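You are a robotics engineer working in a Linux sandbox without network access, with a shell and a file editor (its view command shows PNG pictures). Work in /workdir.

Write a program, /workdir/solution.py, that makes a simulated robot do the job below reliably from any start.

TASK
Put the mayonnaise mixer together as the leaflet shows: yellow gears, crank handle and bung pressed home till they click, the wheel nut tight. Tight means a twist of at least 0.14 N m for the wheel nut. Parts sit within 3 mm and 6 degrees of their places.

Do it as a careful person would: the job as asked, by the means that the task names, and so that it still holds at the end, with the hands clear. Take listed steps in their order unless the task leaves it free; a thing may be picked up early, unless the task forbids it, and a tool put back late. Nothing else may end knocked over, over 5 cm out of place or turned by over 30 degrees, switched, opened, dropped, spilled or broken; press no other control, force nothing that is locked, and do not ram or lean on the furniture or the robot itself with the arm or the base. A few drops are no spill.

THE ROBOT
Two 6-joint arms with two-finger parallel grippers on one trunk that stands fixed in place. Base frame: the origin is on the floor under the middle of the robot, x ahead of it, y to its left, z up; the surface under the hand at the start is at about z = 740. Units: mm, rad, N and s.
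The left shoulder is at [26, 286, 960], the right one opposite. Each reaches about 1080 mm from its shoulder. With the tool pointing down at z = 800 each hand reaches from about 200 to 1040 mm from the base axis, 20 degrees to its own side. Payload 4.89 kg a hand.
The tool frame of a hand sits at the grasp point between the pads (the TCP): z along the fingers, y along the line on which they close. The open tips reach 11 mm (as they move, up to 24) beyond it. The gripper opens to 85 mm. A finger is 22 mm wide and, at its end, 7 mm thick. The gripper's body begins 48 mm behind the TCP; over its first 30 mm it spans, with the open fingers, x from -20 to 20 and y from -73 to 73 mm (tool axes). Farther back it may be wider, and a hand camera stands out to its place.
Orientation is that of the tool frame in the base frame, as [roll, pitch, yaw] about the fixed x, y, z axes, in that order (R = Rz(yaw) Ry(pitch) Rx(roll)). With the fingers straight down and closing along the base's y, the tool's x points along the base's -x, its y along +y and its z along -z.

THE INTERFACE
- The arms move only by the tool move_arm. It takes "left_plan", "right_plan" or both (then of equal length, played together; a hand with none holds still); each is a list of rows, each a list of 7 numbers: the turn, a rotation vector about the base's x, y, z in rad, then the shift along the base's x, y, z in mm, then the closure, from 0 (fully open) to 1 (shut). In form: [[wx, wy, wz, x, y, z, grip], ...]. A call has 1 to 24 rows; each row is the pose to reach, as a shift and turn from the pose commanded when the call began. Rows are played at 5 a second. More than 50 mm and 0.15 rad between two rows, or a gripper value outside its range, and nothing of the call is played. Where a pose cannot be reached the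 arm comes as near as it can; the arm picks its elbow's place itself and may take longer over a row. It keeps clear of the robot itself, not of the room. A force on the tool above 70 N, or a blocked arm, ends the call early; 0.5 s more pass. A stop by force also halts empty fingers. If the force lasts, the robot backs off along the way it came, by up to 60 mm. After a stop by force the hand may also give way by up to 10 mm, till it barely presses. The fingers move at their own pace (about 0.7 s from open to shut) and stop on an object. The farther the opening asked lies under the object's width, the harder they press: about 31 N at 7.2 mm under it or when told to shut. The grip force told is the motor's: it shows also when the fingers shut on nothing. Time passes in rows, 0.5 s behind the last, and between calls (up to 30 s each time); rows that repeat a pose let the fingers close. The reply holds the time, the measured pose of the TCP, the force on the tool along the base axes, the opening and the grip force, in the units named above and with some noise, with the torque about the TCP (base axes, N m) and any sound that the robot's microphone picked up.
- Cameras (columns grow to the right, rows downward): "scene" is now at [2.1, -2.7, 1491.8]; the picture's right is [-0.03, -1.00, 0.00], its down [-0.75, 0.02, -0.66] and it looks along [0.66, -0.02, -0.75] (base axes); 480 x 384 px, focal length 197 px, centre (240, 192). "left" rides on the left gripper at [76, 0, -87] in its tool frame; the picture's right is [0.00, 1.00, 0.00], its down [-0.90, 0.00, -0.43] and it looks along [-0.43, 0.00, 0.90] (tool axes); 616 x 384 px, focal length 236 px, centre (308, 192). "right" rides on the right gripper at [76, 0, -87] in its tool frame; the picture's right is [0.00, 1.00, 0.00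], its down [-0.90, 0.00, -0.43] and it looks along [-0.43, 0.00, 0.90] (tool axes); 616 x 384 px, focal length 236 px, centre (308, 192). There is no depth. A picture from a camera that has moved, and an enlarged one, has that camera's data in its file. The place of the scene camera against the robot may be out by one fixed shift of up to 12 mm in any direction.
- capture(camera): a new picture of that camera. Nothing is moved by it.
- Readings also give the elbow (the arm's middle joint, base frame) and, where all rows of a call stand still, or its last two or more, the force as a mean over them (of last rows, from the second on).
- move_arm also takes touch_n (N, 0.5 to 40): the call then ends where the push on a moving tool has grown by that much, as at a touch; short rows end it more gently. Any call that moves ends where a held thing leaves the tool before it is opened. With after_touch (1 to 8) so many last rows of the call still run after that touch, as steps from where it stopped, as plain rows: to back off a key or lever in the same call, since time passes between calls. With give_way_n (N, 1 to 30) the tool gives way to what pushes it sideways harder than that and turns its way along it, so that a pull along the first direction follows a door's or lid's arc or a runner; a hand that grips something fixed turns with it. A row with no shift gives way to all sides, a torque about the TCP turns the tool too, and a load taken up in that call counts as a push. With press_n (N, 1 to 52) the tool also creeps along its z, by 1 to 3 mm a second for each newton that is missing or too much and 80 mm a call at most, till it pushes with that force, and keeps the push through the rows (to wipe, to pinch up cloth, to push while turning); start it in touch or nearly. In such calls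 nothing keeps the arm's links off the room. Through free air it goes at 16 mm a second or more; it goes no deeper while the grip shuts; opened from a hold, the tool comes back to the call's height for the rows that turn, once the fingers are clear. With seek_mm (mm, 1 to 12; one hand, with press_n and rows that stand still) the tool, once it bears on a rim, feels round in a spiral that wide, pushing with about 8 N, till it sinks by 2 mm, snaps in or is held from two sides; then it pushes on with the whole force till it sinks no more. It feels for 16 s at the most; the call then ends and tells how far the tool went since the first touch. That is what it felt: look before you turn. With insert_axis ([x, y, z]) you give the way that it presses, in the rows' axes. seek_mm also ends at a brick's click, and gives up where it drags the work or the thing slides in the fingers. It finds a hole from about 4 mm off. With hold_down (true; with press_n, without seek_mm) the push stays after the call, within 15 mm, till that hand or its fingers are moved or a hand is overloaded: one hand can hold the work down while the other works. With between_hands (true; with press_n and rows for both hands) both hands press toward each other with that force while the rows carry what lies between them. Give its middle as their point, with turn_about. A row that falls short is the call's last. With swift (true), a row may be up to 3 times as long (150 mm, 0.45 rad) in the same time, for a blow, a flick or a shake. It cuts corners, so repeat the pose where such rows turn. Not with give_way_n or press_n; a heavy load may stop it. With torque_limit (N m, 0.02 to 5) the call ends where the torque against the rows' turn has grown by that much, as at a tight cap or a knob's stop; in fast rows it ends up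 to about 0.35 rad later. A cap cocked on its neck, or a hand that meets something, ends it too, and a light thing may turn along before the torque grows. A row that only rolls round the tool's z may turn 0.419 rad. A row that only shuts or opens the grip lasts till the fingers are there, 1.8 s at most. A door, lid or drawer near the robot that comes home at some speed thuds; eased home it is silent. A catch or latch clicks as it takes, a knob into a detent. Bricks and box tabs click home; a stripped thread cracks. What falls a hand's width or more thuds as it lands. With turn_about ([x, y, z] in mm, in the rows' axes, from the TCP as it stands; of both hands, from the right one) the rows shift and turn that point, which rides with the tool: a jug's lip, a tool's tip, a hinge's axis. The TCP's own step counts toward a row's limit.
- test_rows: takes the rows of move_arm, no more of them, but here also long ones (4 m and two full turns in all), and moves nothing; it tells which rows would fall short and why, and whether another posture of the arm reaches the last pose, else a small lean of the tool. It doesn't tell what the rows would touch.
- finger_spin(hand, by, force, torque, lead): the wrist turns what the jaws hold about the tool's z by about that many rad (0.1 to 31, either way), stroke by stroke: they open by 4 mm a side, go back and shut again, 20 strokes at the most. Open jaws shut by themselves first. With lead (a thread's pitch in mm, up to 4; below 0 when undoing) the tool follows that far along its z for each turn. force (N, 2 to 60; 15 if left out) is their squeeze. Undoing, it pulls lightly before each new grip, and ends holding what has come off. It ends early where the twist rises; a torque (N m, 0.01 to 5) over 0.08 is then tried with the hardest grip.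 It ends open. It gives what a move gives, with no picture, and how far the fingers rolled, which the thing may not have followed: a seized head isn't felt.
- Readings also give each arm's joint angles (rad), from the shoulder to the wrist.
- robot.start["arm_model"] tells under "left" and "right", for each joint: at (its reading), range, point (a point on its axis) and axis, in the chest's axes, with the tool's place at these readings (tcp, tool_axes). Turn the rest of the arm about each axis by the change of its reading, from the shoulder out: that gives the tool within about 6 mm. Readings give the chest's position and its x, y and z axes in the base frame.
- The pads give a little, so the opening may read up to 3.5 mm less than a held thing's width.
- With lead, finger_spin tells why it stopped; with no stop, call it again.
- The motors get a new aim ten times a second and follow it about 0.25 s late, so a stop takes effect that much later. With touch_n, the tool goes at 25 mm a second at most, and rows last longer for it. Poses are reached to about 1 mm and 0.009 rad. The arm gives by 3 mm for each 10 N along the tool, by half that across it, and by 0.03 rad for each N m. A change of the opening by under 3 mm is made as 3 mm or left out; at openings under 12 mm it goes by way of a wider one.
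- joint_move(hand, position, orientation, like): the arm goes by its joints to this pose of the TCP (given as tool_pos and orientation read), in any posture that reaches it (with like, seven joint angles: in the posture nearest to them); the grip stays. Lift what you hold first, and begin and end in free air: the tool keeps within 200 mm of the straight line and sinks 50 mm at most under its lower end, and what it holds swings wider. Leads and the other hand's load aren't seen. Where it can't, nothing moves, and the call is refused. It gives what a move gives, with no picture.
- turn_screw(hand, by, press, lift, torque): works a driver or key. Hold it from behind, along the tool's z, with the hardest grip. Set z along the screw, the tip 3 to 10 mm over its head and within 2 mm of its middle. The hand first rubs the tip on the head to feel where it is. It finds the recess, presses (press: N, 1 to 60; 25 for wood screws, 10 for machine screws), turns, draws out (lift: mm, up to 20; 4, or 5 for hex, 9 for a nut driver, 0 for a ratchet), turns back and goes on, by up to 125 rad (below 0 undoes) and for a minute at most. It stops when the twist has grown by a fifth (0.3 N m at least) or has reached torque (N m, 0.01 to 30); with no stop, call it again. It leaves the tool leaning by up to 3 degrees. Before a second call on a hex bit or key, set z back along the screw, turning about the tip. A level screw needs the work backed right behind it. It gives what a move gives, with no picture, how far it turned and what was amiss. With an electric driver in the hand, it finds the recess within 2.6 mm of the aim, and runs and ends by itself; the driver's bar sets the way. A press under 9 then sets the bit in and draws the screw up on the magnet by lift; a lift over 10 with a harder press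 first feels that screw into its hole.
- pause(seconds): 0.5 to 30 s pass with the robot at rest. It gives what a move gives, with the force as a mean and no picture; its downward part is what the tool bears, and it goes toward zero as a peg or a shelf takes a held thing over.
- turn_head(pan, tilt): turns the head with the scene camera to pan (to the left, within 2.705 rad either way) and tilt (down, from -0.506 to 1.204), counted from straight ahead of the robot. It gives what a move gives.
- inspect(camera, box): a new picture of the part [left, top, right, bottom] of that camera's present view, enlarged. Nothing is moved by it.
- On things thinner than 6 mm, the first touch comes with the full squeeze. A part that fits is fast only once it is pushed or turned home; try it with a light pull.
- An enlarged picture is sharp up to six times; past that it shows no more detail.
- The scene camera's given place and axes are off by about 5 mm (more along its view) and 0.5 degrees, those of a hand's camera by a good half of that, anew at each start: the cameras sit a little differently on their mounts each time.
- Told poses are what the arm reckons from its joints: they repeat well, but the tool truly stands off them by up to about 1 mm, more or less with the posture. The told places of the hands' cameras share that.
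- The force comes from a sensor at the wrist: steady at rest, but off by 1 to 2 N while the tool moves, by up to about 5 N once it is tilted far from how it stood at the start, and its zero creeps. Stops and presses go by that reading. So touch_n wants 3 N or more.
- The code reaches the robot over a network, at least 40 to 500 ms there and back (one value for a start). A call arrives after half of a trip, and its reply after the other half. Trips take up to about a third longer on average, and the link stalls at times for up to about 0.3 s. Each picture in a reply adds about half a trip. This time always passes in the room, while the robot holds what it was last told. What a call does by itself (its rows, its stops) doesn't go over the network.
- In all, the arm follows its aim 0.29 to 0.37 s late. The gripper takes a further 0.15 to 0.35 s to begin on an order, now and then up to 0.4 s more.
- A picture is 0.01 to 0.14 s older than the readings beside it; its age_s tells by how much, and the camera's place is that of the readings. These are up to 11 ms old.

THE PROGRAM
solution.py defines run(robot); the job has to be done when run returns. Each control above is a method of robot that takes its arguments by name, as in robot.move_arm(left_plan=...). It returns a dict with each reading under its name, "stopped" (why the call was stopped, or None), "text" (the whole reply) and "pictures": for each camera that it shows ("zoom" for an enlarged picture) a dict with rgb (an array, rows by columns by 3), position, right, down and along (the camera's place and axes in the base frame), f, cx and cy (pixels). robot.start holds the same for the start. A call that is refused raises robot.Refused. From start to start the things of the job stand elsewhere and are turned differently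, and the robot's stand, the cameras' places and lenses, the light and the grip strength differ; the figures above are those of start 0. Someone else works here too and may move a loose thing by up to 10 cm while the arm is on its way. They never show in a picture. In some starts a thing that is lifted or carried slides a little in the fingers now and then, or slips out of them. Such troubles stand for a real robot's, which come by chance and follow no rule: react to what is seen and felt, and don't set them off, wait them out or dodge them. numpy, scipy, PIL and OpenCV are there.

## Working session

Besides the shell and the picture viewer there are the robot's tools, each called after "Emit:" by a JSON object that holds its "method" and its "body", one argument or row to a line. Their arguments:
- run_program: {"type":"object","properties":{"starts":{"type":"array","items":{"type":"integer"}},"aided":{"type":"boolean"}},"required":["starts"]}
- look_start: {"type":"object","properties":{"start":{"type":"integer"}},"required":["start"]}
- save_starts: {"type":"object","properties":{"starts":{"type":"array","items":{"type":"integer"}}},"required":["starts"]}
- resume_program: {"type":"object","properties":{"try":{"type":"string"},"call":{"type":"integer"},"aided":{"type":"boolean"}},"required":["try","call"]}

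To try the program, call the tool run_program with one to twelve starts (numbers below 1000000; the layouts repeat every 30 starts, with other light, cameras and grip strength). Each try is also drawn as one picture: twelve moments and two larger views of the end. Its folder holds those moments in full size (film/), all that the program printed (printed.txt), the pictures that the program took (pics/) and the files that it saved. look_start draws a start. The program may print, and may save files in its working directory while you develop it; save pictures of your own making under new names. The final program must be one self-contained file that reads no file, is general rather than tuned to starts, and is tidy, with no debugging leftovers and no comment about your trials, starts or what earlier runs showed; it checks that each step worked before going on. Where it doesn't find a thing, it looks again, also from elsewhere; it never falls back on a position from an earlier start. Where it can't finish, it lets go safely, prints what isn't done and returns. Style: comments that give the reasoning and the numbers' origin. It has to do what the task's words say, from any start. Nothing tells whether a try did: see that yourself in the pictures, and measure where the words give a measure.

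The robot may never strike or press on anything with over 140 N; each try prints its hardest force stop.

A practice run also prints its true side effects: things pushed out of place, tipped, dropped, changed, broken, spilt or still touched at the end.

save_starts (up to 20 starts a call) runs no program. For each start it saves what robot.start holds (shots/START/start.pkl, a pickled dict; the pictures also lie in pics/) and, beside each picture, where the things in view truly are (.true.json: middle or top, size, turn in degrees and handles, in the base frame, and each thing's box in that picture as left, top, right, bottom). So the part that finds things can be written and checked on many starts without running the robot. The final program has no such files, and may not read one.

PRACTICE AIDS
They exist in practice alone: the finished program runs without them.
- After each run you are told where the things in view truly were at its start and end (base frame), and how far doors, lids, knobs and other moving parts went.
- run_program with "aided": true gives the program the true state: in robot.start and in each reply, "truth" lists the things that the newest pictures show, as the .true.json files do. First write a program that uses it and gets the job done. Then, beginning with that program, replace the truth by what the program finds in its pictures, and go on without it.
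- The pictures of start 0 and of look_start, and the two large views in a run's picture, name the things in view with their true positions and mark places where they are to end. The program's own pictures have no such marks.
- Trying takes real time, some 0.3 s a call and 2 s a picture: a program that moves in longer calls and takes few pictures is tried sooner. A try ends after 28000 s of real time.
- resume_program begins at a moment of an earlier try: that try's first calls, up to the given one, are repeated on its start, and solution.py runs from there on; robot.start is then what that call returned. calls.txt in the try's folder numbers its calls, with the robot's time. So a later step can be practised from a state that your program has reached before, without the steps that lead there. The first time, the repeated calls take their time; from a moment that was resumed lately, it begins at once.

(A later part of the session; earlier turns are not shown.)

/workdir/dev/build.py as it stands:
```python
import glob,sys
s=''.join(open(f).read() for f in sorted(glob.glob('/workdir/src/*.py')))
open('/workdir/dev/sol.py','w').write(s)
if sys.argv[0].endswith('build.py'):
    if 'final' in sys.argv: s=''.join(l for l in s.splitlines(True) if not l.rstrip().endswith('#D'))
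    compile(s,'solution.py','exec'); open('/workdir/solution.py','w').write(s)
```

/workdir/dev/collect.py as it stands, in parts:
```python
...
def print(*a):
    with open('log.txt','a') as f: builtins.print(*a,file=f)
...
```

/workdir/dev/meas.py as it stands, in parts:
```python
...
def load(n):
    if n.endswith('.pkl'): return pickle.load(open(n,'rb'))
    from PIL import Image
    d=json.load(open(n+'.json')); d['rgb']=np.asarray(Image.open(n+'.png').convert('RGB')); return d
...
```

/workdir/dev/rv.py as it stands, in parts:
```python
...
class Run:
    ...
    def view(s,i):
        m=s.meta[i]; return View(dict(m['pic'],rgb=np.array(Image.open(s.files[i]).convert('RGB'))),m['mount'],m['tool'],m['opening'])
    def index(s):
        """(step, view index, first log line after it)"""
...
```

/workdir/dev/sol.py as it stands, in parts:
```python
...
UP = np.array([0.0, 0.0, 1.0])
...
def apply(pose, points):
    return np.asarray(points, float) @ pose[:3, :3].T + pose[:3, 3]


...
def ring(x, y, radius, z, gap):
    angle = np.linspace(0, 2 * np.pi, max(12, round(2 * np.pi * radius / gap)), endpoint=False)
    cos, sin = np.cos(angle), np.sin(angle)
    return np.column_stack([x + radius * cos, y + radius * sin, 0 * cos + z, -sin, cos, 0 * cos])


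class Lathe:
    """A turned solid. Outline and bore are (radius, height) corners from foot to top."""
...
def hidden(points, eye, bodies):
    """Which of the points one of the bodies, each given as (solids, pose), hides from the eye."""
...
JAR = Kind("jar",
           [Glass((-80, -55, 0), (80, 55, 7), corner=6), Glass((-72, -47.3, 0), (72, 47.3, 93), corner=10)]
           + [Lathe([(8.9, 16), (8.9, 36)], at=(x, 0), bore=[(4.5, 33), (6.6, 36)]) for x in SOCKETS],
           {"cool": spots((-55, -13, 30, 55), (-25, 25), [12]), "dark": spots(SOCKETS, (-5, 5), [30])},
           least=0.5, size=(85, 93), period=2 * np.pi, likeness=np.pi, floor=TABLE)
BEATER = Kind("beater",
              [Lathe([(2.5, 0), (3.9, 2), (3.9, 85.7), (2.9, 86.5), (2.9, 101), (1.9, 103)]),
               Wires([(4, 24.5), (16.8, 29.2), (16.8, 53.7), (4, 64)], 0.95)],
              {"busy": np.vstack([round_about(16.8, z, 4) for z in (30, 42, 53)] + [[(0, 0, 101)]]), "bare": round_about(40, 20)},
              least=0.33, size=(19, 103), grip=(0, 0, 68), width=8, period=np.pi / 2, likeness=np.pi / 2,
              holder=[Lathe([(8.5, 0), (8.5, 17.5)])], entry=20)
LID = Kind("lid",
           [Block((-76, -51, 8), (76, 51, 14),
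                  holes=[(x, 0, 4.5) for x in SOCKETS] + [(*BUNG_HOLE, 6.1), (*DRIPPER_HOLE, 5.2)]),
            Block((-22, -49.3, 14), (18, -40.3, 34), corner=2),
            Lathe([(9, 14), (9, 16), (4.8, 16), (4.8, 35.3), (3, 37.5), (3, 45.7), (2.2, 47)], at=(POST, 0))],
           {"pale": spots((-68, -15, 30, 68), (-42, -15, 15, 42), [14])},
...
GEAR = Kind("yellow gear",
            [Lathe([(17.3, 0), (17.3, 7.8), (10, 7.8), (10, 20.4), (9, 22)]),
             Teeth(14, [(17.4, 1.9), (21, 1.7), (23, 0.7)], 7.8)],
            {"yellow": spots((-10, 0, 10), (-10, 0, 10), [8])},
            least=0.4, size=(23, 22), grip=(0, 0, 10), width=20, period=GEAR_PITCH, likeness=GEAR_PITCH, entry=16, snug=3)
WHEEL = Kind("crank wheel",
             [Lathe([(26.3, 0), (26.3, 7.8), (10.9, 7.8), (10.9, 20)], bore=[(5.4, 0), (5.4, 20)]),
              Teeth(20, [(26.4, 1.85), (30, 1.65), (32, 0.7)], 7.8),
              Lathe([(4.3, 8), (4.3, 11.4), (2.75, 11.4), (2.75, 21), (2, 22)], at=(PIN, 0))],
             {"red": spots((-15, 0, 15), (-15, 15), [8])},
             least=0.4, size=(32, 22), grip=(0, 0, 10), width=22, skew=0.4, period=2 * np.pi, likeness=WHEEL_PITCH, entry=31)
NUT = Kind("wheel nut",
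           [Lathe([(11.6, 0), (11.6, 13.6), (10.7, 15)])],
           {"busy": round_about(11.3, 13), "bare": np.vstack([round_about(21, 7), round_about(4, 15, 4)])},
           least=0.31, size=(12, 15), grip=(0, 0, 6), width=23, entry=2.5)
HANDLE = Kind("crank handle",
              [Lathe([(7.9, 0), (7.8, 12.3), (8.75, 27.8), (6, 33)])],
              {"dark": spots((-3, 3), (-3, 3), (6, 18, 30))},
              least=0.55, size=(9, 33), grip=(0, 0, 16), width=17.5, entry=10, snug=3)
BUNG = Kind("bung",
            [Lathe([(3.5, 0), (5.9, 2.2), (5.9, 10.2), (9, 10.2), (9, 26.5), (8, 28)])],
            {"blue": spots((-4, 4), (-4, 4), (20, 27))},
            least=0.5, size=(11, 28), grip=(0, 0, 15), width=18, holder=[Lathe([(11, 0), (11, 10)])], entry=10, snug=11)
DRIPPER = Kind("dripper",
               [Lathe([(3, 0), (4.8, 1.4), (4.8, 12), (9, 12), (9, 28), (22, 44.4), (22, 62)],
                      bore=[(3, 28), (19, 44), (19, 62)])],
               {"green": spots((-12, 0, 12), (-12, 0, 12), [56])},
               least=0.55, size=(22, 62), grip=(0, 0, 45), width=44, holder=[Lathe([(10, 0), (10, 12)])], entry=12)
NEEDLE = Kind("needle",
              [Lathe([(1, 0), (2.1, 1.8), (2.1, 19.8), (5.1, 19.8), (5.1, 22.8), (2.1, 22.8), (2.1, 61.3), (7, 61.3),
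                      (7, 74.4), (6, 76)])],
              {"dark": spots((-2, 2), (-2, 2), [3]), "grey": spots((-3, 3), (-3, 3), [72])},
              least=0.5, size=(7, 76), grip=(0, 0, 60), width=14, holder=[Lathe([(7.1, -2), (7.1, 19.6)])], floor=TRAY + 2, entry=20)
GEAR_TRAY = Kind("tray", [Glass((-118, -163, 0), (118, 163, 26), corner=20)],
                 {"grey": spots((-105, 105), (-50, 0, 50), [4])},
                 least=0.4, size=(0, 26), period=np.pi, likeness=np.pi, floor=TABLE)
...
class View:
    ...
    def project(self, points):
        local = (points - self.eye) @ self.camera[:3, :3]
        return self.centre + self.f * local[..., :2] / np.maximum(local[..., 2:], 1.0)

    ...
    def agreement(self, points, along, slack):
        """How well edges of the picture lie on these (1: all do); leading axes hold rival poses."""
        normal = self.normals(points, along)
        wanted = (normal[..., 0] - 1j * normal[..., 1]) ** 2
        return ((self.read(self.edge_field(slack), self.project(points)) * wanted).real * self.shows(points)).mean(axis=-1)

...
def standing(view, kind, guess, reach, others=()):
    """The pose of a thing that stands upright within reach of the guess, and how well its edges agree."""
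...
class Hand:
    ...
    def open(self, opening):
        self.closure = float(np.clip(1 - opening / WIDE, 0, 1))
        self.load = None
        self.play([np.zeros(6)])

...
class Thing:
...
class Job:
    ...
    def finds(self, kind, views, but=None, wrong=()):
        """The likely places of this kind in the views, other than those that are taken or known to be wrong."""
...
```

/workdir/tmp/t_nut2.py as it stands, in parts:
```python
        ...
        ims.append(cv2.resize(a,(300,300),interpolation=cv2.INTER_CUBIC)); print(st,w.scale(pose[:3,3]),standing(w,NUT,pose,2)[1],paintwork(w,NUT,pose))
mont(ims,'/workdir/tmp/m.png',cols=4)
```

```bash
cd /workdir && head -c 29000 src/f_job.py
```

```text
# ------------------------------------------------------------------ the job

LOOKOUT = 1120.0  # from this height a hand's camera sees a whole tray
LEAFLET = 870.0   # beyond this x stands the leaflet, with its pictures of parts
SEEN = 0.3        # edges agree to 0.4 ... 0.9 with a thing that is there, and to 0.25 at most by chance
# Where a part is tried again when it meets a rim: mm along the tool's x and y, and a turn for gear teeth.
# One camera judges x worst, since a shift along its line of sight hardly shows.
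RETRIES = ((0, 0, 0), (0, 0, 0), (1.2, 0, 0), (-1.2, 0, 0), (0, 1.1, 0.07), (0, -1.1, -0.07), (2.3, 0, 0), (-2.3, 0, 0),
           (1.2, 1.2, -0.07), (-1.2, -1.2, 0.07), (1.2, -1.2, 0.14), (-1.2, 1.2, -0.14))
THREAD = 5.9  # mm, and as many turns, from where the nut rests on its post to where it is tight
TIGHT = 0.2   # N m: safely over the 0.14 asked, and too little to turn the jar on its pad


@dataclass(eq=False)
class Thing:
    kind: Kind
    pose: np.ndarray
    seated: bool = False
    held: np.ndarray = None  # its pose in the tool frame while it is gripped
    home: np.ndarray = None  # where it stood before

    @property
    def body(self):
        return self.kind.solids, self.pose

    @property
    def middle(self):
        return apply(self.pose, [0, 0, self.kind.size[1] / 2])

    def height_over(self, place):
        return self.pose[2, 3] - place[2, 3]


@dataclass
class Seat:
    """A part's place on its mate."""
    mate: Thing
    offset: tuple
    meshes: Thing = None  # the gear whose teeth it has to fit


def grasp_of(kind, pose, skew):
    """The tool's pose for gripping a part that stands so."""
    return pose @ pointing_down(np.add(kind.grip, fingertip(kind.width) * UP), skew)


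def turns_of(kind):
    """The turns that leave a part as good as unturned."""
    return [pose_of(yaw=yaw) for yaw in np.arange(0, 2 * np.pi - 0.01, kind.period or np.pi / 36)]


class Job:
    def __init__(self, robot):
        self.left, self.right = Hand(robot, "left"), Hand(robot, "right")
        self.things = []
        self.jar = self.lid = None  # the lid counts here once it is on
        self.steps = ["first beater", "second beater", "lid", "first gear", "second gear", "crank wheel",
                      "wheel nut", "crank handle", "bung", "dripper", "needle"]

    def assemble(self):
        left, right = self.left, self.right
        self.park(right)
        lid = self.find(left, LID, self.survey(left, (670, 340), enlarged=False))
        self.calibrate(left, lid)
        views = self.survey(left, lid.pose[:2, 3] - (90, 0))
        beaters = [self.find(left, BEATER, views) for _ in SOCKETS]
        self.find_jar(left)
        for beater, x in zip(beaters, SOCKETS):
            self.build_in(left, beater, Seat(self.jar, (x, 0, 16)))
        self.build_in(left, lid, Seat(self.jar, (0, 0, 86)))
        self.lid = lid
        self.park(left)

        self.calibrate(right, lid)
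        views = self.survey(right, (660, -290))
        # The plain parts come last, when the places of the coloured ones are ruled out.
        first, second, wheel, dripper, bung, needle, handle, nut = (
            self.find(right, kind, views) for kind in (GEAR, GEAR, WHEEL, DRIPPER, BUNG, NEEDLE, HANDLE, NUT))
        self.things += [Thing(GEAR_TRAY, pose) for _, pose in self.finds(GEAR_TRAY, views)[:1]]
        self.build_in(right, first, Seat(beaters[0], (0, 0, 87)))
        self.build_in(right, second, Seat(beaters[1], (0, 0, 87), meshes=first))
        self.build_in(right, wheel, Seat(lid, (POST, 0, 16), meshes=second))
        self.build_in(right, nut, Seat(lid, (POST, 0, 37.7 + THREAD)))
        self.build_in(right, handle, Seat(wheel, (PIN, 0, 12)))
        self.build_in(right, bung, Seat(lid, (*BUNG_HOLE, 4)))
        self.build_in(right, dripper, Seat(lid, (*DRIPPER_HOLE, 2)))
        self.build_in(right, needle, Seat(dripper, (0, 0, 8)))
        self.park(right)

    def build_in(self, hand, thing, seat):
        log(self.steps[0].upper())  #D
        for _ in range(4):
            try:
                self.pick(hand, thing, seat)
                self.set_in(hand, thing, seat)
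            except Slipped:  # it is looked for where it fell, which may be its seat
                log("  SLIPPED", thing.pose[:3, 3])  #D
                place = self.seat_pose(thing.kind, seat)
                fallen = pose_of([*thing.pose[:2, 3], thing.kind.floor], yaw_of(thing.pose))
                thing.pose = place if apart(fallen, place) < 10 else fallen
                continue
            if self.finish(hand, thing):
                thing.seated = True
                self.steps.pop(0)
                return
        raise Trouble(f"the {thing.kind.name} would not stay in its place")

    def withdraw(self):
        """Puts back what a hand still holds, and takes both hands out of the way."""
        for hand in (self.left, self.right):
            thing = hand.load
            if thing:
                self.travel(hand, thing.home @ inverse(thing.held))
                hand.steer(thing.held[:3, 3], thing.home[:3, 3], (35, 25))
                hand.feel_down(thing.height_over(thing.home) + 4)
                hand.open(thing.kind.width + 10)
            self.park(hand)

    # -------------------------------------------------------------- keeping clear

    def bodies(self, but=()):
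        return [thing.body for thing in self.things if thing not in but]

    def clear_height(self, hand):
        """The TCP's height at which the fingers and their load pass over everything."""
        tops = [thing.pose[2, 3] + thing.kind.size[1] for thing in self.things if thing is not hand.load]
        hanging = hand.load.held[2, 3] if hand.load else fingertip(hand.opening)
        return max(tops + [TRAY + BEATER.size[1]]) + 25 + hanging

    def rise_clear(self, hand):
        if self.clear_height(hand) > hand.pose[2, 3] + 3:
            hand.rise(self.clear_height(hand) - hand.pose[2, 3])

    def travel(self, hand, goal):
        hand.travel(goal, self.clear_height(hand))

    def park(self, hand):
        self.travel(hand, pointing_down([520, 400 if hand is self.left else -400, LOOKOUT]))

    def awkwardness(self, thing, tools, opening):
        """For each of the tool's poses at the thing: how near other things come, and how far the wrist is turned."""
        points = edges_from(tools[0][:3, 3] + 900 * UP, self.bodies(but=[thing]), 2.5)[0]
        costs = []
        for tool in tools:
            local = apply(inverse(tool), points)
            room = min(block.distance(local).min() for block in [*gripper(opening), WRIST])
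            heading = abs(heading_of(tool))
            costs.append(max(0.0, 7 - room) ** 2 + 2 * heading ** 2 + 1000 * (heading > MOST_HEADING))
        return np.array(costs)

    # -------------------------------------------------------------- looking for things

    def survey(self, hand, centre, enlarged=True):
        """Views of the table round the centre, as (view, middle, span): a whole one, then six enlarged."""
        centre = np.clip(centre, (520, -480), (700, 480))
        self.travel(hand, pointing_down([centre[0] - 60, centre[1], LOOKOUT]))
        hand.open(WIDE)
        middles = [centre + shift for shift in itertools.product((-130, 0, 130), (-100, 100))] if enlarged else []
        return [(hand.look(), centre, 220)] + [(hand.look(np.array([*m, TRAY + 25]), 170), m, 130) for m in middles]

    def finds(self, kind, views, but=None, wrong=()):
        """The likely places of this kind in the views, other than those that are taken or known to be wrong."""
        taken = [(thing.pose[:2, 3], 0.7 * (thing.kind.size[0] + kind.size[0])) for thing in self.things
                 if thing is not but and GEAR_TRAY not in (kind, thing.kind)]
        taken += [(pose[:2, 3], 6) for pose in wrong]
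        found = [find for view, middle, span in (views[:1] if kind.large else views[1:])
                 for find in search(view, kind, middle, span, taken, self.bodies(but=[but]))]
        log("  finds", kind.name, [(round(m, 2), p[:2, 3].round()) for m, p in distinct(found)[:3]])  #D
        # Merit adds up to 0.3 for colour to the edges' agreement.
        return [(merit, pose) for merit, pose in distinct(found) if merit > kind.least + 0.2 and pose[0, 3] < LEAFLET]

    def seek(self, hand, kind, views, but=None, wrong=()):
        """The best place of this kind in the views, or else in new ones from round about."""
        centre, shifts = views[0][1], [(-70, 60), (70, -60), (0, 180), (0, -180)]
        while not (found := self.finds(kind, views, but, wrong)):
            if not shifts:
                raise Trouble(f"the {kind.name} is nowhere to be seen standing")
            views = self.survey(hand, centre + shifts.pop(0), enlarged=not kind.large)
        return found[0][1]

    def find(self, hand, kind, views):
        self.things.append(Thing(kind, self.seek(hand, kind, views)))
        return self.things[-1]

    def find_again(self, hand, thing, wrong=()):
        views = self.survey(hand, thing.pose[:2, 3], enlarged=not thing.kind.large)
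        thing.pose = self.seek(hand, thing.kind, views, thing, wrong)

    def confirm(self, hand, thing, tool):
        """Looks at the thing from this pose of the tool; tells whether it stands about where it was thought to."""
        self.travel(hand, tool)
        view = hand.look(thing.middle, 60 + 1.4 * max(thing.kind.size))
        pose, score = standing(view, thing.kind, thing.pose, 8, self.bodies(but=[thing]))
        log("  confirm", thing.kind.name, round(score, 2), (pose - thing.pose)[:3, 3], round(np.degrees(yaw_of(pose)), 1), np.sort(EVIDENCE[0])[-2:] if thing.kind.period > 2 and EVIDENCE else "")  #D
        if score >= thing.kind.least:
            thing.pose = pose
        return score >= thing.kind.least

    def find_jar(self, hand):
        self.jar = self.find(hand, JAR, self.survey(hand, (660, 0), enlarged=False))
        self.jar.seated = True
        for heading in (0, -0.8, 0.8):
            if self.confirm(hand, self.jar, pointing_down([*self.jar.pose[:2, 3], 980], heading) @ pose_of([-50, 0, 0])):
                return
            self.find_again(hand, self.jar)
        raise Trouble("the jar can't be made out")

    def calibrate(self, hand, lid):
        """Finds how the hand's camera truly sits, from five views of the lid with the wrist turned to and fro."""
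        for _ in range(3):
            hand.open(WIDE)
            views = []
            for heading, height in ((1.57, 120), (1.57, 210), (0, 160), (-1.57, 210), (-1.57, 120)):
                self.travel(hand, pointing_down(lid.middle + height * UP, heading) @ pose_of([-25, 0, 0]))
                views.append(hand.look(lid.middle, 170))
            mount, move, misfit = true_mount(views, [lid.body], lid.pose, self.bodies(but=[lid]))
            log("calib", hand.side, mount[:3, 3], 1000 * turn_between(np.eye(4), mount), (move @ lid.pose - lid.pose)[:2, 3], round(misfit, 2))  #D
            if misfit < 0.5:  # views of a lid that stood still agree to 0.2 or 0.3 mm
                hand.mount = mount
                self.carry_along(lid, move)
                return
            if lid.seated:
                self.find_mixer(hand)
            else:
                self.find_again(hand, lid)
        raise Trouble(f"the {hand.side} camera's views of the lid don't agree")

    def carry_along(self, thing, move):
        """Takes note that the thing has moved, and with it all that is built together with it."""
        for other in self.things:
            if other is thing or (thing.seated and other.seated):
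                other.pose = move @ other.pose

    def fit_mixer(self, view, reach, shift=(0, 0, 0)):
        """The mixer's move, within reach of the shift, that agrees best with the view, and how well it does.

        Once the lid is on, the jar is left out: little of it shows, and it is the lid's holes that count.
        """
        shown = [thing for thing in self.things if thing.seated and not (self.lid and thing is self.jar)]
        start = pose_of(shift)
        move, score = locate([view], moved(start, [thing.body for thing in shown]), start @ (self.lid or self.jar).pose,
                             (reach, reach, 0, 0, 0, reach / 70), self.bodies(but=shown))
        log("  mixer", round(score, 2), (move @ start @ (self.lid or self.jar).pose - (self.lid or self.jar).pose)[:2, 3], round(np.degrees(yaw_of(move)), 2))  #D
        return move @ start, score

    def find_mixer(self, hand):
        """Looks for the mixer from higher up and from either side, as far as someone may have moved it."""
        finds, middle = [], (self.lid or self.jar).middle
        for aside in (0, 130, -130):
            self.travel(hand, pointing_down([middle[0], middle[1] + aside, 1060]))
            view = hand.look(middle, 330)
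            finds += [self.fit_mixer(view, 25, shift) for shift in spots(*[(-80, -40, 0, 40, 80)] * 2, [0])]
        move, score = max(finds, key=lambda find: find[1])
        if score < SEEN:
            raise Trouble("the mixer is nowhere to be seen")
        self.carry_along(self.jar, move)

    # -------------------------------------------------------------- picking up

    def best_skew(self, thing, seat, barred):
        """The gripper's turn against the part that has most room, both where it stands and where it goes."""
        kind = thing.kind
        skews = np.arange(-36, 36) * np.pi / 36
        skews = skews[np.abs(wrap(skews, np.pi)) <= kind.skew + 1e-6]
        grasps = [grasp_of(kind, thing.pose, skew) for skew in skews]
        costs = self.awkwardness(thing, grasps, kind.width + 18)
        for heading in barred:
            costs += [30 * max(0.0, 1 - abs(wrap(heading_of(grasp) - heading))) for grasp in grasps]
        if kind.period > 1:  # with a finer period the part goes in at whatever heading is best there
            place = self.seat_pose(kind, seat)
            costs += np.min([self.awkwardness(thing, [grasp_of(kind, place @ again, skew) for skew in skews],
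                                              kind.width + 10) for again in turns_of(kind)], axis=0)
        return skews[costs.argmin()]

    def pick(self, hand, thing, seat):
        """Grips the part and lifts it. Where a try fails, the next is made from another side."""
        kind, failures = thing.kind, []
        for _ in range(10):
            self.rise_clear(hand)
            hand.open(kind.width + 18)
            barred = [heading for pose, heading in failures if apart(pose, thing.pose) < 6]
            skew = self.best_skew(thing, seat, barred)
            grasp = grasp_of(kind, thing.pose, skew)
            if not self.confirm(hand, thing, shifted(grasp, 90 * UP)):
                failures.append((thing.pose, heading_of(grasp)))
                # A place where a close look has twice shown no such part is ruled out.
                self.find_again(hand, thing, [pose for pose, _ in failures
                                              if sum(apart(pose, other) < 6 for other, _ in failures) > 1])
                continue
            skew = self.best_skew(thing, seat, barred)
            if abs(heading_of(grasp_of(kind, thing.pose, skew)) - heading_of(grasp)) > 0.5:
                continue
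            if self.grip(hand, thing, skew):
                hand.rise(30)
                return
            failures.append((thing.pose, heading_of(grasp)))
        raise Trouble(f"the {kind.name} could not be gripped")

    def grip(self, hand, thing, skew):
        """Comes down round the part and shuts the fingers; tells whether they hold it."""
        kind, others = thing.kind, self.bodies(but=[thing])
        grasp = grasp_of(kind, thing.pose, skew)
        hand.move(shifted(grasp, (hand.pose[2, 3] - grasp[2, 3]) * UP))
        if not hand.steer(np.zeros(3), grasp[:3, 3], (12, 0)):
            log("  BUMPED", hand.pose[2, 3] - grasp[2, 3])  #D
            return False
        # Someone may have moved it while the hand came down.
        pose, score = standing(hand.look_at_grip(kind), kind, thing.pose, 2.5, others)
        log("  pre", round(score, 2), (pose - thing.pose)[:2, 3], round(np.degrees(yaw_of(pose)), 1), "heading", round(heading_of(hand.pose), 2), "off", (inverse(hand.pose) @ grasp_of(kind, pose, skew))[:3, 3])  #D
        if score < kind.least or apart(pose, thing.pose) > 2.5 or abs(yaw_of(inverse(thing.pose) @ pose)) > 0.25:
            return False
        thing.pose = thing.home = pose
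        miss = grasp_of(kind, pose, skew)[:3, 3] - hand.pose[:3, 3]
        if np.linalg.norm(miss) > 1:
            hand.shift(miss, touch_n=6)
        hand.open(0)
        if abs(hand.opening - kind.width) > 4:
            log("  WIDTH", hand.opening)  #D
            hand.open(kind.width + 18)
            return False
        # The jaws centre it, but it still stands on its foot: so its height is known.
        move, score = locate([hand.look_at_grip(kind)], [thing.body], hand.pads,
                             (1.5, 2.5, 0.2, 0.02, 0.02, 0.1 * bool(kind.period)), [*others, (kind.holder, pose)])
        thing.pose = move @ pose
        thing.held, hand.load = inverse(hand.pose) @ thing.pose, thing
        log("  gripped", round(score, 2), hand.opening, thing.held[:3, 3], hand.reply[hand.side + "_grip_force"])  #D
        return True

    def check_grip(self, hand, view):
        """Measures anew how the part sits in the fingers; tells whether it sits as it did.

        The pads let it slide down and along them, tilt between them and, where it is round, roll.
        For a small part a fit that is that free is less exact, so it only counts where it agrees clearly better.
        """
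        thing = hand.load
        roll, others = 0.03 if thing.kind.large else min(thing.kind.likeness / 2, 0.25), self.bodies(but=[thing])
        (firm, firm_score), (free, free_score) = (
            locate([view], [thing.body], hand.pads, leeway, others)
            for leeway in ((1, 1, 0.2, 0.02, 0.01, min(roll, 0.03)), (6, 1, 14, 0.02, 0.22, roll)))
        slid = free_score > firm_score + (-0.02 if thing.kind.large else 0.08)
        log("  grip", round(firm_score, 2), round(free_score, 2), *[np.concatenate([(inverse(hand.pose) @ m @ thing.pose - thing.held)[:3, 3], np.degrees(hand.pose[:3, :3].T @ turn_between(np.eye(4), m))]) for m in (firm, free)], "SLID" * (free_score > firm_score + 0.08))  #D
        if max(firm_score, free_score) < SEEN:
            return False
        before, thing.pose = thing.pose, (free if slid else firm) @ thing.pose
        thing.held = inverse(hand.pose) @ thing.pose
        return not slid or (np.linalg.norm((thing.pose - before)[:3, 3]) < 1.5
                            and np.linalg.norm(turn_between(before, thing.pose)) < 0.01)

    # -------------------------------------------------------------- setting in

    def seat_pose(self, kind, seat):
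        """Where the part belongs: square to the jar as in the leaflet, but with its teeth in its neighbour's gaps."""
        square = yaw_of((self.lid or self.jar).pose)
        place, yaw = apply(seat.mate.pose, seat.offset), square
        if seat.meshes:
            # As many pitches as the neighbour is turned on from facing this part with a gap, this one turns back.
            yaw -= wrap((yaw_of(seat.meshes.pose) - square) / GEAR_PITCH - 0.5, 1.0) * kind.likeness
            place[:2] += 0.4 * unit(place[:2] - seat.meshes.pose[:2, 3])  # the play goes to the teeth's favour
        if kind is LID:  # the shafts may lean in their sockets; meet them halfway
            place[:2] += 0.5 * (np.mean([beater.pose[:2, 3] for beater in self.beaters], axis=0)
                                - apply(self.jar.pose, [np.mean(SOCKETS), 0, 0])[:2])
        return pose_of(place, yaw)

    @property
    def beaters(self):
        return [thing for thing in self.things if thing.kind is BEATER]

    def goal_for(self, thing, seat, heading=None):
        """The part's pose in its seat, turned so that the gripper has most room there, or nearest to the heading."""
        place, kind = self.seat_pose(thing.kind, seat), thing.kind
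        places = [place @ again for again in turns_of(kind)]
        tools = [place @ inverse(thing.held) for place in places]
        if heading is None:
            return places[self.awkwardness(thing, tools, kind.width + 10).argmin()]
        return places[np.argmin([abs(heading_of(tool) - heading) for tool in tools])]

    def sight_seat(self, hand, seat):
        """Looks at the seat past the held part, from straight over it: there the arm errs as it will further down."""
        thing = hand.load
        for _ in range(3):
            place = self.goal_for(thing, seat)
            tool = shifted(place @ inverse(thing.held), (thing.kind.entry + 55) * UP)
            if thing.kind is LID:  # it would hide the jar
                tool = shifted(tool, 110 * self.jar.pose[:3, 1])
            self.travel(hand, tool)
            view = hand.look(place[:3, 3] + 15 * UP, 120 if self.lid else 150)
            move, score = self.fit_mixer(view, 7)
            if score > SEEN:
                self.carry_along(self.jar, move)
                for other in self.beaters if thing.kind is LID else filter(None, (seat.mate, seat.meshes)):
                    self.refine(view, other)
                return
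            self.find_mixer(hand)
        raise Trouble("the mixer can't be made out")

    def refine(self, view, thing):
        """Finds where a built-in part has settled within its play, and how it has turned."""
        spin, others = 0.01 if thing.kind.large else thing.kind.likeness / 2, self.bodies(but=[thing])
        move, score = locate([view], [thing.body], thing.pose, (1, 1, 0, 0, 0, spin), others)
        log("  refine", thing.kind.name, round(score, 2), (move @ thing.pose - thing.pose)[:2, 3], round(np.degrees(yaw_of(move)), 1))  #D
        if score > SEEN:
            thing.pose = move @ thing.pose
            if thing.kind is WHEEL:
                thing.pose = truest_turn(view, WHEEL, thing.pose, others)
                log("  wheel turn", round(np.degrees(yaw_of(thing.pose)), 1), EVIDENCE[0][0], EVIDENCE[0][1:].max())  #D

    def line_up(self, hand, seat):
        """Brings the part upright over its seat and looks that neither it nor the mixer has shifted; gives its goal."""
        thing, kind = hand.load, hand.load.kind
        for _ in range(4):
            place = self.goal_for(thing, seat, heading_of(hand.pose))
            hand.move(shifted(place @ inverse(thing.held), max(thing.height_over(place), kind.entry + 15) * UP))
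            hand.steer(thing.held[:3, 3], place[:3, 3], [kind.entry + 12])
            view = hand.look_at_grip(kind)
            steady = self.check_grip(hand, view)
            move, score = self.fit_mixer(view, 3)
            if score > SEEN and apart(move @ place, place) > 1.5:
                self.sight_seat(hand, seat)
            elif steady:
                break
        return self.goal_for(thing, seat, heading_of(hand.pose))

    def set_in(self, hand, thing, seat):
        """Sets the held part into its seat; where it meets a rim, it is lifted and tried a little aside."""
        kind = thing.kind
        for attempt, (*aside, twist) in enumerate(RETRIES):
            if attempt % 4 < 2:
                self.sight_seat(hand, seat)
            place = self.line_up(hand, seat)
            if seat.meshes and twist:
                hand.shift(np.zeros(3), twist * UP)
            aim = place[:3, 3] + hand.pose[:3, :2] @ aside
            hand.clicked = False
            if hand.steer(thing.held[:3, 3], aim, kind.entry + np.array([7, 4, 2])):
                log("  aim", aside, "miss", hand.pose[:3, :2].T @ (apply(hand.pose, thing.held[:3, 3]) - aim), "tilt", round(np.degrees(tilt_of(hand.pose @ thing.held)), 2), "heading", round(heading_of(hand.pose), 2))  #D
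                hand.feel_down(thing.height_over(place) + 4)
            log("  touch", kind.name, round(thing.height_over(place), 1), hand.reply[hand.side + "_wrist_force"])  #D
            if self.push_home(hand, place):
                hand.load, thing.pose = None, place
                return
            log("  MISS")  #D
            hand.rise(max(5.0, kind.entry + 15 - thing.height_over(place)))
        raise Trouble(f"the {kind.name} would not go into its place")

    @staticmethod
    def push_home(hand, place):
        """Pushes a part that has entered its mate down to its seat; tells whether it is there.

        The click fits take 12 to 20 N; the others only rub. Heights are good to 1 mm, after a slide to
        3 mm. Only the lid, the nut and the click fits can catch that near their seats.
        """
        thing = hand.load
        kind, height = thing.kind, thing.height_over(place)
        if height < -2.5:  # it has gone down beside its mate
            return False
        if height < max(kind.entry - 3, kind.snug):  # else it stands on a rim
            for more in (0, 3, 6, 9):
                if hand.clicked if kind.snug else height < 1.2:
                    break
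                hand.press((24 if height < kind.snug else 10) + more)
                before, height = height, thing.height_over(place)
                log("  press", more, round(height, 1), hand.clicked, hand.reply[hand.side + "_wrist_force"])  #D
                if height < -3.5 or height > max(3.0, before - 1):  # it slides in the fingers, or is stuck
                    break
        return hand.clicked or height < (1.6 if kind.snug or kind in (LID, NUT) else 4.5)

    # -------------------------------------------------------------- making fast

    def finish(self, hand, thing):
        """Makes fast the part that was set in, and lets it go; tells whether it then sits in its place."""
        kind = thing.kind
        if kind is NUT and not self.tighten(hand, thing):
            return False
        hand.open(kind.width + 10)
        hand.rise(70)
        if kind.snug and not hand.clicked:
            self.press_on_top(hand, thing)
        if not self.in_place(hand, thing):
            return False
        if kind.snug and not hand.clicked:
            raise Trouble(f"the {kind.name} did not click")
        return True

    def tighten(self, hand, nut):
        """Runs the nut down its thread; tells whether it came tight at the thread's end."""
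        start, rolled = hand.pose[:3, 3], 0.0
        while rolled < 2 * np.pi * (THREAD + 3):
            rolled += hand.spin(13, TIGHT)
            if hand.stopped:
                break
            # The open fingers follow it down, to keep their whole bite.
            hand.shift(start - min(THREAD, rolled / (2 * np.pi)) * UP - hand.pose[:3, 3], touch_n=6)
        if hand.stopped and "twist" in hand.stopped and rolled > 2 * np.pi * (THREAD - 2):
            nut.pose = shifted(nut.pose, -THREAD * UP)
            return True
        log("  NOTTIGHT", rolled)  #D
        if hand.stopped:  # it jams, so it went on askew: off with it, to be set on anew
            hand.spin(-min(rolled + 1, 30), 2 * TIGHT)
        hand.open(NUT.width + 10)
        return False

    @staticmethod
    def press_on_top(hand, thing):
        """Clicks a part home with the shut fingertips, where the grip was too weak for it."""
        log("  NOCLICK")  #D
        top = apply(thing.pose, [0, 0, thing.kind.size[1]])
        hand.open(0)
        hand.steer([0, 0, fingertip(0)], top, thing.kind.entry + np.array([12, 4]))
        hand.feel_down(thing.kind.entry + 8)
        for force in (28, 38):
            if not hand.clicked and hand.pose[2, 3] - fingertip(0) > top[2] - 3.5:  # else it isn't there
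                hand.press(force)
                log("  top press", force, hand.pose[2, 3] - fingertip(0) - top[2], hand.clicked)  #D
        hand.rise(60)
        hand.open(thing.kind.width + 10)

    def in_place(self, hand, thing):
        """Looks whether the part sits where it belongs, from up to three sides.

        If it doesn't but is seen near there, it is given the place where it stands instead.
        """
        kind, heading = thing.kind, heading_of(hand.pose)
        spin, sights = 0.05 if kind.large else kind.likeness / 2, []
        for aside in (0, 1, -1):
            if aside:
                self.travel(hand, pointing_down(thing.middle + 100 * UP, np.clip(heading, -1, 1) + aside))
            view = hand.look(thing.middle, 130)
            move, score = self.fit_mixer(view, 6)
            if score > SEEN:
                self.carry_along(self.jar, move)
                thing.pose = move @ thing.pose
            move, score = locate([view], [thing.body], thing.pose, (1.2, 1.2, 8, 0.08, 0.08, spin),
                                 self.bodies(but=[thing]))
            pose = move @ thing.pose
            log("  result", kind.name, round(score, 2), (pose - thing.pose)[:3, 3], "tilt", round(np.degrees(tilt_of(pose)), 1
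```

```bash
cd /workdir && tail -c +29001 src/f_job.py
```

```text
), "yaw", round(np.degrees(yaw_of(move)), 1), "t", hand.reply["time_s"])  #D
            # One view tells the height to 2.5 mm; the touch has told it better, so this looks for gross faults.
            if score > SEEN and np.linalg.norm((pose - thing.pose)[:3, 3]) < 4.5 and tilt_of(pose) < 0.1:
                self.refine(view, thing)
                return True
            sights.append((score, pose))
        log("  NOTINPLACE")  #D
        score, pose = max(sights, key=lambda sight: sight[0])
        if score > kind.least:
            thing.pose = pose_of(pose[:3, 3], yaw_of(pose))
        return False


def run(robot):
    job = Job(robot)
    JOB[:] = [job]  #D
    try:
        job.assemble()
    except (Trouble, Slipped, robot.Refused) as trouble:
        print(f"Stopped: {trouble}. Not done: {', '.join(job.steps) or 'taking the hands away'}.")
        try:
            job.withdraw()
        except (Trouble, Slipped, robot.Refused) as trouble:
            print(f"The hands could not be taken away: {trouble}.")
    finally:  #D
        save_views()  #D
```

```bash
cd /workdir && cat tmp/t_nut.py; cat dev/rv.py; cat dev/ed.py; cat dev/ev.sh; cat dev/lg.sh; ls runs | tail -30; df -h /workdir | tail -1
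```

```text
import sys; sys.path.insert(0,'/workdir/dev')
from rv import *
KN={k.name:k for k in (JAR,BEATER,LID,GEAR,WHEEL,NUT,HANDLE,BUNG,DRIPPER,NEEDLE,GEAR_TRAY)}
for d in sorted(glob.glob('/workdir/runs/014_start*')):
    r=Run(d); idx=r.index()
    last=[i for s,i,l in idx if l.startswith('finds yellow')][0]
    things=[Thing(KN[n],p,s) for n,p,s in r.meta[last+1]['things']]
    centre=np.array([660,-290.]); mids=[centre+s for s in itertools.product((-130,0,130),(-100,100))]
    views=[(None,centre,220)]+[(r.view(last-5+k),m,130) for k,m in enumerate(mids)]
    job=Job.__new__(Job); job.things=[t for t in things if t.kind not in (NUT,GEAR_TRAY)]
    sol.log=lambda *a: print(d[-2:],*a)
    job.finds(NUT,views)
    print('     ',[l for l in r.lines if 'finds wheel nut' in l][0])
"""views of a dev run"""
import pickle,glob,re,numpy as np
from PIL import Image
from vt import *
class Run:
    def __init__(s,d):
        s.d=d; s.meta=pickle.load(open(d+'/views.pkl','rb'))
        s.files=[f for f in sorted(glob.glob(d+'/pics/*.png')) if not f.split('/')[-1].startswith('000_')]
        s.lines=open(d+'/log.txt').read().split('\n')
    def view(s,i):
        m=s.meta[i]; return View(dict(m['pic'],rgb=np.array(Image.open(s.files[i]).convert('RGB'))),m['mount'],m['tool'],m['opening'])
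    def index(s):
        """(step, view index, first log line after it)"""
        out=[];step='';last=None
        for l in s.lines:
            if l.startswith('    #'): last=int(l.strip()[1:])
            elif l and l[0].isupper(): step=l
            elif l.strip() and last is not None and not l.strip().startswith('!'): out.append((step,last,l.strip())); last=None
        return out
def edit(p,pairs):
    p='/workdir/src/'+p; s=open(p).read()
    for a,b in pairs:
        if isinstance(a,tuple):
            i=s.index(a[0]); j=s.index(a[1],i); s=s[:i]+b+s[j:]
        else:
            assert s.count(a)==1,(s.count(a),a); s=s.replace(a,b)
    open(p,'w').write(s)
#!/bin/bash
for d in /workdir/runs/$1_start*; do grep -v '^    #' $d/log.txt | awk -v d=${d##*start} '/^[A-Z]/{step=$0} /MISS|SLID|NOCLICK|NOTINPLACE|NOTTIGHT|SLIPPED|BUMPED|WIDTH|    ! /{ if ($0 !~ /heard: snap|twist at the wrist/) print d, step ":" $0} /^  (pre|confirm) /{ for(i=2;i<=NF;i++) if ($i ~ /^-?[0-9]/) {if ($i<0.33) print d, step ":" $0; break} }' | cut -c1-190; done
#!/bin/bash
# short form of a log
grep -v '^    #' $1/log.txt | grep -v 'force on the tool changed' | cut -c1-${2:-200}
011_start8
011_start9
012_start0
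012_start1
012_start2
012_start3
013_start1
013_start10
013_start13
013_start14
013_start2
013_start31
013_start4
013_start5
013_start6
013_start7
013_start8
013_start9
014_start11
014_start12
014_start30
014_start31
014_start32
014_start33
014_start34
014_start35
014_start36
014_start37
014_start38
014_start39
/dev/vda        252G  3.0G   79G   4% /
```

```bash
cd /workdir && python dev/build.py && time python tmp/t_nut.py 2>&1 | cut -c1-200; ls tmp | head -80; cat dev/vt.py
```

```text
11   finds wheel nut [(0.52, array([ 719., -409.])), (0.51, array([ 720., -474.])), (0.48, array([ 823., -387.]))]
        finds wheel nut [(0.52, array([ 719., -409.])), (0.46, array([ 853., -202.])), (0.42, array([ 572., -477.]))]
12   finds wheel nut [(0.59, array([ 686., -310.])), (0.46, array([ 539., -381.])), (0.36, array([ 795., -345.]))]
        finds wheel nut [(0.59, array([ 686., -310.])), (0.49, array([ 842., -299.])), (0.46, array([ 539., -381.]))]
30   finds wheel nut [(0.58, array([ 648., -360.])), (0.42, array([ 517., -453.])), (0.37, array([ 763., -371.]))]
        finds wheel nut [(0.58, array([ 648., -360.])), (0.44, array([ 787., -332.])), (0.42, array([ 517., -453.]))]
31   finds wheel nut [(0.61, array([ 695., -363.])), (0.39, array([ 809., -384.])), (0.31, array([ 808., -317.]))]
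        finds wheel nut [(0.61, array([ 695., -363.])), (0.46, array([ 850., -346.])), (0.39, array([ 809., -384.]))]
32   finds wheel nut [(0.74, array([ 636., -303.])), (0.47, array([ 874., -184.])), (0.45, array([ 777., -279.]))]
        finds wheel nut [(0.74, array([ 636., -303.])), (0.53, array([ 778., -280.])), (0.47, array([ 874., -184.]))]
33   finds wheel nut [(0.55, array([ 642., -352.])), (0.38, array([ 498., -423.])), (0.36, array([ 788., -341.]))]
        finds wheel nut [(0.55, array([ 642., -352.])), (0.45, array([ 786., -343.])), (0.38, array([ 498., -423.]))]
34   finds wheel nut [(0.53, array([ 641., -376.])), (0.46, array([ 861., -224.])), (0.41, array([ 498., -449.]))]
        finds wheel nut [(0.53, array([ 641., -376.])), (0.46, array([ 861., -224.])), (0.45, array([ 785., -366.]))]
35   finds wheel nut [(0.6, array([ 706., -371.])), (0.45, array([ 556., -437.])), (0.38, array([730., -70.]))]
        finds wheel nut [(0.6, array([ 706., -371.])), (0.45, array([ 556., -437.])), (0.41, array([ 861., -370.]))]
36   finds wheel nut [(0.61, array([ 649., -304.])), (0.49, array([ 579., -361.])), (0.39, array([ 677., -259.]))]
        finds wheel nut [(0.61, array([ 649., -304.])), (0.49, array([ 579., -361.])), (0.41, array([ 790., -298.]))]
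37   finds wheel nut [(0.55, array([ 599., -297.])), (0.51, array([ 737., -283.])), (0.42, array([ 868., -183.]))]
        finds wheel nut [(0.62, array([ 737., -286.])), (0.55, array([ 599., -297.])), (0.42, array([ 868., -183.]))]
38   finds wheel nut [(0.61, array([ 592., -201.])), (0.42, array([ 727., -169.])), (0.38, array([ 715., -138.]))]
        finds wheel nut [(0.61, array([ 592., -201.])), (0.54, array([ 728., -170.])), (0.4, array([ 715., -138.]))]
39   finds wheel nut [(0.61, array([ 618., -311.])), (0.39, array([ 760., -302.])), (0.37, array([ 762., -398.]))]
        finds wheel nut [(0.61, array([ 618., -311.])), (0.49, array([ 759., -301.])), (0.37, array([ 762., -398.]))]
a.py
b.py
b2.py
c.py
calib.pkl
d.py
e.py
f.py
f2.py
g.py
h.py
m.png
m0.png
m1.png
m2.png
nutset.pkl
nutset.py
o0
o1
starts0.png
starts12.png
starts4.png
starts8.png
t_mem.py
t_nut.py
t_nut2.py
t_slide.py
t_wheel.py
import sys,os; sys.path.insert(0,'/workdir/dev')
exec(open('/workdir/dev/build.py').read())
from sol import *
import sol, data, pickle, glob, time
from mont import mont
np.set_printoptions(precision=2,suppress=True,linewidth=160)
K={'mixer jar':JAR,'mixer beater':BEATER,'mixer lid':LID,'small gear':GEAR,'crank wheel':WHEEL,'wheel nut':NUT,'crank handle':HANDLE,'lid bung':BUNG,'oil dripper':DRIPPER,'dripper needle':NEEDLE}
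def tool(m): return pose_of(m['pose'][0],axes=m['pose'][1])
def view(m,mount=np.eye(4)): return View(data.pic(m),mount,tool(m),m['width'])
def tpose(t): return pose_of([*t['centre'][:2],t['foot_top_z'][0]],np.radians(t['yaw']))
def truths(m,name): return [t for t in m['truth'] if t['name']==name]
def nearest(m,name): return min(truths(m,name),key=lambda t:np.linalg.norm(np.array(t['centre'][:2])-m['pose'][0][:2]))
def overlay(v,bodies,others=(),z=2,crop=None):
    a=v.rgb*min(3,235/np.percentile(v.rgb,99))
    im=cv2.resize(a.clip(0,255).astype('uint8'),None,fx=z,fy=z,interpolation=cv2.INTER_CUBIC)
    P,T=v.edges_of(bodies,others); allp=(v.project(P)+.5)*z-.5
    for p in allp: cv2.circle(im,(int(p[0]*16),int(p[1]*16)),14,(255,0,255),-1,cv2.LINE_AA,4)
    if crop and len(allp):
        c=(np.min(allp,0)+np.max(allp,0))/2; x=int(np.clip(c[0]-crop[0]/2,0,im.shape[1]-crop[0])); y=int(np.clip(c[1]-crop[1]/2,0,im.shape[0]-crop[1]))
        im=im[y:y+crop[1],x:x+crop[0]]
    return np.ascontiguousarray(im)
real	0m19.682s
user	0m19.787s
sys	0m0.096s
```

```bash
cd /workdir && cat dev/mont.py; cat > tmp/t_nut3.py <<'E'
import sys; sys.path.insert(0,'/workdir/dev')
from rv import *
KN={k.name:k for k in (JAR,BEATER,LID,GEAR,WHEEL,NUT,HANDLE,BUNG,DRIPPER,NEEDLE,GEAR_TRAY)}
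ims=[]
for d in sorted(glob.glob('/workdir/runs/014_start*'))[:12]:
    r=Run(d); idx=r.index()
    last=[i for s,i,l in idx if l.startswith('finds yellow')][0]
    things=[Thing(KN[n],p,s) for n,p,s in r.meta[last+1]['things']]
    centre=np.array([660,-290.]); mids=[centre+s for s in itertools.product((-130,0,130),(-100,100))]
    views=[(None,centre,220)]+[(r.view(last-5+k),m,130) for k,m in enumerate(mids)]
    job=Job.__new__(Job); job.things=[t for t in things if t.kind not in (NUT,GEAR_TRAY)]
    sol.log=lambda *a: None
    f=job.finds(NUT,views)
    for m,p in f[:3]:
        c=p[:3,3]+7*UP
        v=min([v for v,_,_ in views[1:]],key=lambda v:np.abs((v.project(c)-[308,192])/[308,192]).max())
        x,y=v.project(c).astype(int); a=np.pad(v.rgb*min(3,235/np.percentile(v.rgb,99)),((70,70),(70,70),(0,0))).clip(0,255).astype('uint8')[y:y+140,x:x+140].copy()
        cv2.putText(a,'%s %.2f'%(d[-2:],m),(2,12),0,0.45,(255,0,0),1); ims.append(a)
while len(ims)%9: ims.append(np.zeros((140,140,3),'uint8'))
Image.fromarray(np.vstack([np.hstack(ims[i:i+9]) for i in range(0,len(ims),9)])).save('tmp/m.png')
E
python tmp/t_nut3.py
```

```text
import sys,numpy as np
from PIL import Image,ImageDraw
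def mont(files,out,cols=3,rot=True,scale=1,gain=True):
    ims=[]
    for f in files:
        im=Image.open(f).convert('RGB') if isinstance(f,str) else Image.fromarray(f)
        if rot: im=im.rotate(180)
        if gain:
            a=np.asarray(im).astype(float); a=a*min(2.5,240/max(1,np.percentile(a,99.5))); im=Image.fromarray(a.clip(0,255).astype('uint8'))
        if scale!=1: im=im.resize((int(im.width*scale),int(im.height*scale)),Image.LANCZOS)
        if isinstance(f,str): ImageDraw.Draw(im).text((2,2),f.split('/')[-1],fill=(255,0,255))
        ims.append(im)
    w=max(i.width for i in ims);h=max(i.height for i in ims)
    M=Image.new('RGB',(w*min(cols,len(ims)),h*((len(ims)+cols-1)//cols)))
    for k,i in enumerate(ims): M.paste(i,(k%cols*w,k//cols*h))
    M.save(out)
if __name__=='__main__':
    mont(sys.argv[3:],sys.argv[1],int(sys.argv[2]))
```

View /workdir/tmp/m.png

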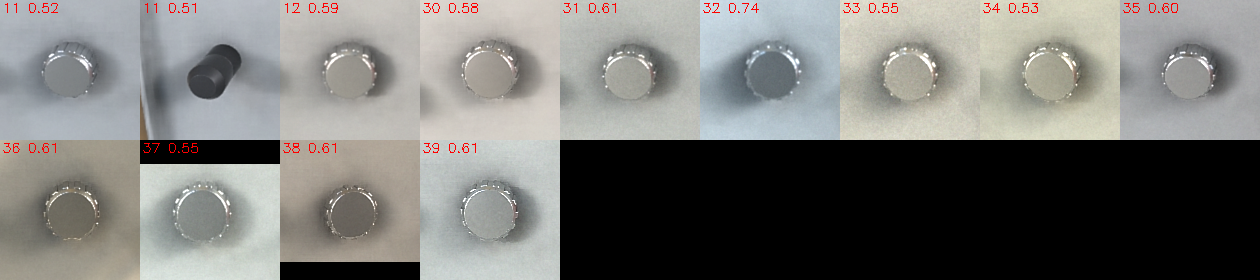

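```bash
cd /workdir && cat tmp/nutset.py; cat tmp/t_nut2.py; ls -la tmp/nutset.pkl
```

```text
import sys; sys.path.insert(0,'/workdir/dev')
from rv import *
out=[]
for d in sorted(glob.glob('/workdir/runs/01[234]_start*')):
    if not os.path.exists(d+'/views.pkl'): continue
    r=Run(d); idx=r.index()
    last=[i for s,i,l in idx if l.startswith('finds yellow')][0]
    g=[(i,l) for s,i,l in idx if s=='WHEEL NUT' and l.startswith('pre')]
    if len(g)!=1: continue
    i=g[0][0]; T=r.meta[i]['tool']; off=[float(x) for x in re.findall(r'-?\d+\.?\d*',g[0][1].split('off')[1])]
    pose=pose_of([*apply(T,off)[:2],744])
    vs=[r.view(last-5+k) for k in range(6)]
    k=int(np.argmin([np.linalg.norm((v.project(pose[:3,3])-[308,192])/[308,192],np.inf) for v in vs]))
    out.append((d,last-5+k,i-1,i,pose))
pickle.dump(out,open('/workdir/tmp/nutset.pkl','wb'))
for d,s,h,p,pose in out:
    r=Run(d); v=r.view(s); ps,sc=standing(v,NUT,pose,2)
    pts=lambda P:apply(ps,P)
    print(d[-11:],round(sc,2),'busy',*[round(v.coloured('busy',pts(round_about(rr,z))),2) for rr,z in((11.3,13),(11.6,12))],'bare out',*[round(v.coloured('bare',pts(round_about(rr,z))),2) for rr,z in ((21,7),(24,7))],'in',v.coloured('bare',pts(round_about(4,15,4))),'hover',round(standing(r.view(h),NUT,pose,2)[1],2))
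import sys; sys.path.insert(0,'/workdir/dev')
from rv import *
ims=[]
for st in (11,34,37,32):
    r=Run(f'/workdir/runs/014_start{st}'); idx=r.index()
    last=[i for s,i,l in idx if l.startswith('finds yellow')][0]
    pre=[i for s,i,l in idx if s=='WHEEL NUT' and l.startswith('pre')][-1]
    pose=[p for n,p,s in r.meta[pre+1]['things'] if n=='wheel nut'][0]
    vs=[r.view(last-5+k) for k in range(6)]
    v=min(vs,key=lambda v:np.linalg.norm(v.project(pose[:3,3])-[308,192]))
    for w,z in ((v,4),(r.view(pre-1),2)):
        c=w.project(pose[:3,3]+7*UP); h=int(150/z)
        a=w.rgb*min(3,235/np.percentile(w.rgb,99)); a=cv2.getRectSubPix(a.clip(0,255).astype('uint8'),(2*h,2*h),tuple(map(float,c)))
        ims.append(cv2.resize(a,(300,300),interpolation=cv2.INTER_CUBIC)); print(st,w.scale(pose[:3,3]),standing(w,NUT,pose,2)[1],paintwork(w,NUT,pose))
mont(ims,'/workdir/tmp/m.png',cols=4)
-rw-r--r-- 1 agent agent 5037 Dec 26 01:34 tmp/nutset.pkl
```

```bash
cd /workdir && cat > tmp/t_nut4.py <<'E'
import sys; sys.path.insert(0,'/workdir/dev')
from rv import *
S=pickle.load(open('tmp/nutset.pkl','rb'))
V=[]
for d,s,h,p,pose in S:
    r=Run(d); V.append((r.view(s),r.view(h),r.view(p),pose))
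# per-ring agreement as a function of radius and height, averaged
for name,k in (('survey',0),('hover',1),('pre',2)):
    print(name)
    for z in (0,13,14,15):
        row=[]
        for rad in np.arange(9,12.6,0.4):
            sc=[]
            for vs in V:
                v=vs[k]; ps=vs[3]
                if k<2:
                    key=(k,)
                    if not hasattr(v,'ps'): v.ps=standing(v,NUT,ps,2)[0]
                    ps=v.ps
                e=ring(0,0,rad,z,1.0); P=apply(ps,e[:,:3]); A=e[:,3:]@ps[:3,:3].T
                keep=~hidden(P,v.eye,[([Lathe([(min(rad,10),0),(min(rad,10),15)])],ps),v.gripper])
                sc.append(v.agreement(P[keep],A[keep],0))
            row.append(np.mean(sc))
        print(z,np.array(row))
print(np.arange(9,12.6,0.4))
E
python tmp/t_nut4.py
```

```text
survey
0 [0.37 0.36 0.32 0.25 0.24 0.24 0.29 0.34 0.35]
13 [0.3  0.39 0.39 0.39 0.41 0.37 0.34 0.26 0.19]
14 [0.2  0.3  0.36 0.41 0.47 0.39 0.33 0.24 0.14]
15 [0.18 0.29 0.4  0.46 0.49 0.42 0.29 0.23 0.14]
hover
0 [0.22 0.25 0.26 0.22 0.19 0.17 0.28 0.27 0.29]
13 [0.01 0.13 0.48 0.38 0.4  0.46 0.45 0.3  0.19]
14 [0.   0.02 0.22 0.42 0.47 0.54 0.4  0.31 0.22]
15 [0.   0.01 0.11 0.46 0.56 0.52 0.39 0.31 0.21]
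pre
0 [0.01 0.06 0.08 0.1  0.18 0.18 0.46 0.47 0.4 ]
13 [0.25 0.48 0.34 0.35 0.32 0.28 0.44 0.44 0.48]
14 [0.01 0.05 0.31 0.29 0.39 0.42 0.46 0.58 0.24]
15 [0.   0.01 0.02 0.46 0.84 0.55 0.2  0.2  0.27]
[ 9.   9.4  9.8 10.2 10.6 11.  11.4 11.8 12.2]
```

```bash
cd /workdir && grep -h -A1 'twist at the wrist' runs/014_start3[0-3]/log.txt | cut -c1-330; ls runs/014_start30; cat runs/014_start30/printed.txt | head -30; grep -n 'finger_spin' runs/014_start30/calls.txt | cut -c1-250
```

```text
    ! right the twist at the wrist rose to the torque asked for [] [678.7  54.5 896.9] 35.4 t 611.5
  spin [678.7  54.5 896.9] 0.94 11.362 35.4 [0.05, 0.01, -0.03]
--
    ! right the twist at the wrist rose to the torque asked for [] [773.5 -61.1 892.9] 35.3 t 611.3
  spin [773.5 -61.1 892.9] 0.87 11.641 35.3 [0.16, -0.13, 0.0]
--
    ! right the twist at the wrist rose to the torque asked for [] [774.3 -39.9 893.4] 35.3 t 575.7
  spin [774.3 -39.9 893.4] 0.78 11.659 35.3 [0.05, -0.01, -0.01]
--
    ! right the twist at the wrist rose to the torque asked for [] [601.6  36.6 894.2] 35.1 t 629.7
  spin [601.6  36.6 894.2] 0.77 11.729 35.1 [0.04, 0.04, -0.01]
calls.txt
film
film.png
log.txt
pics
printed.txt
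solution.py
views.pkl
239:239 497.0 s finger_spin
241:241 550.7 s finger_spin
243:243 611.5 s finger_spin
```

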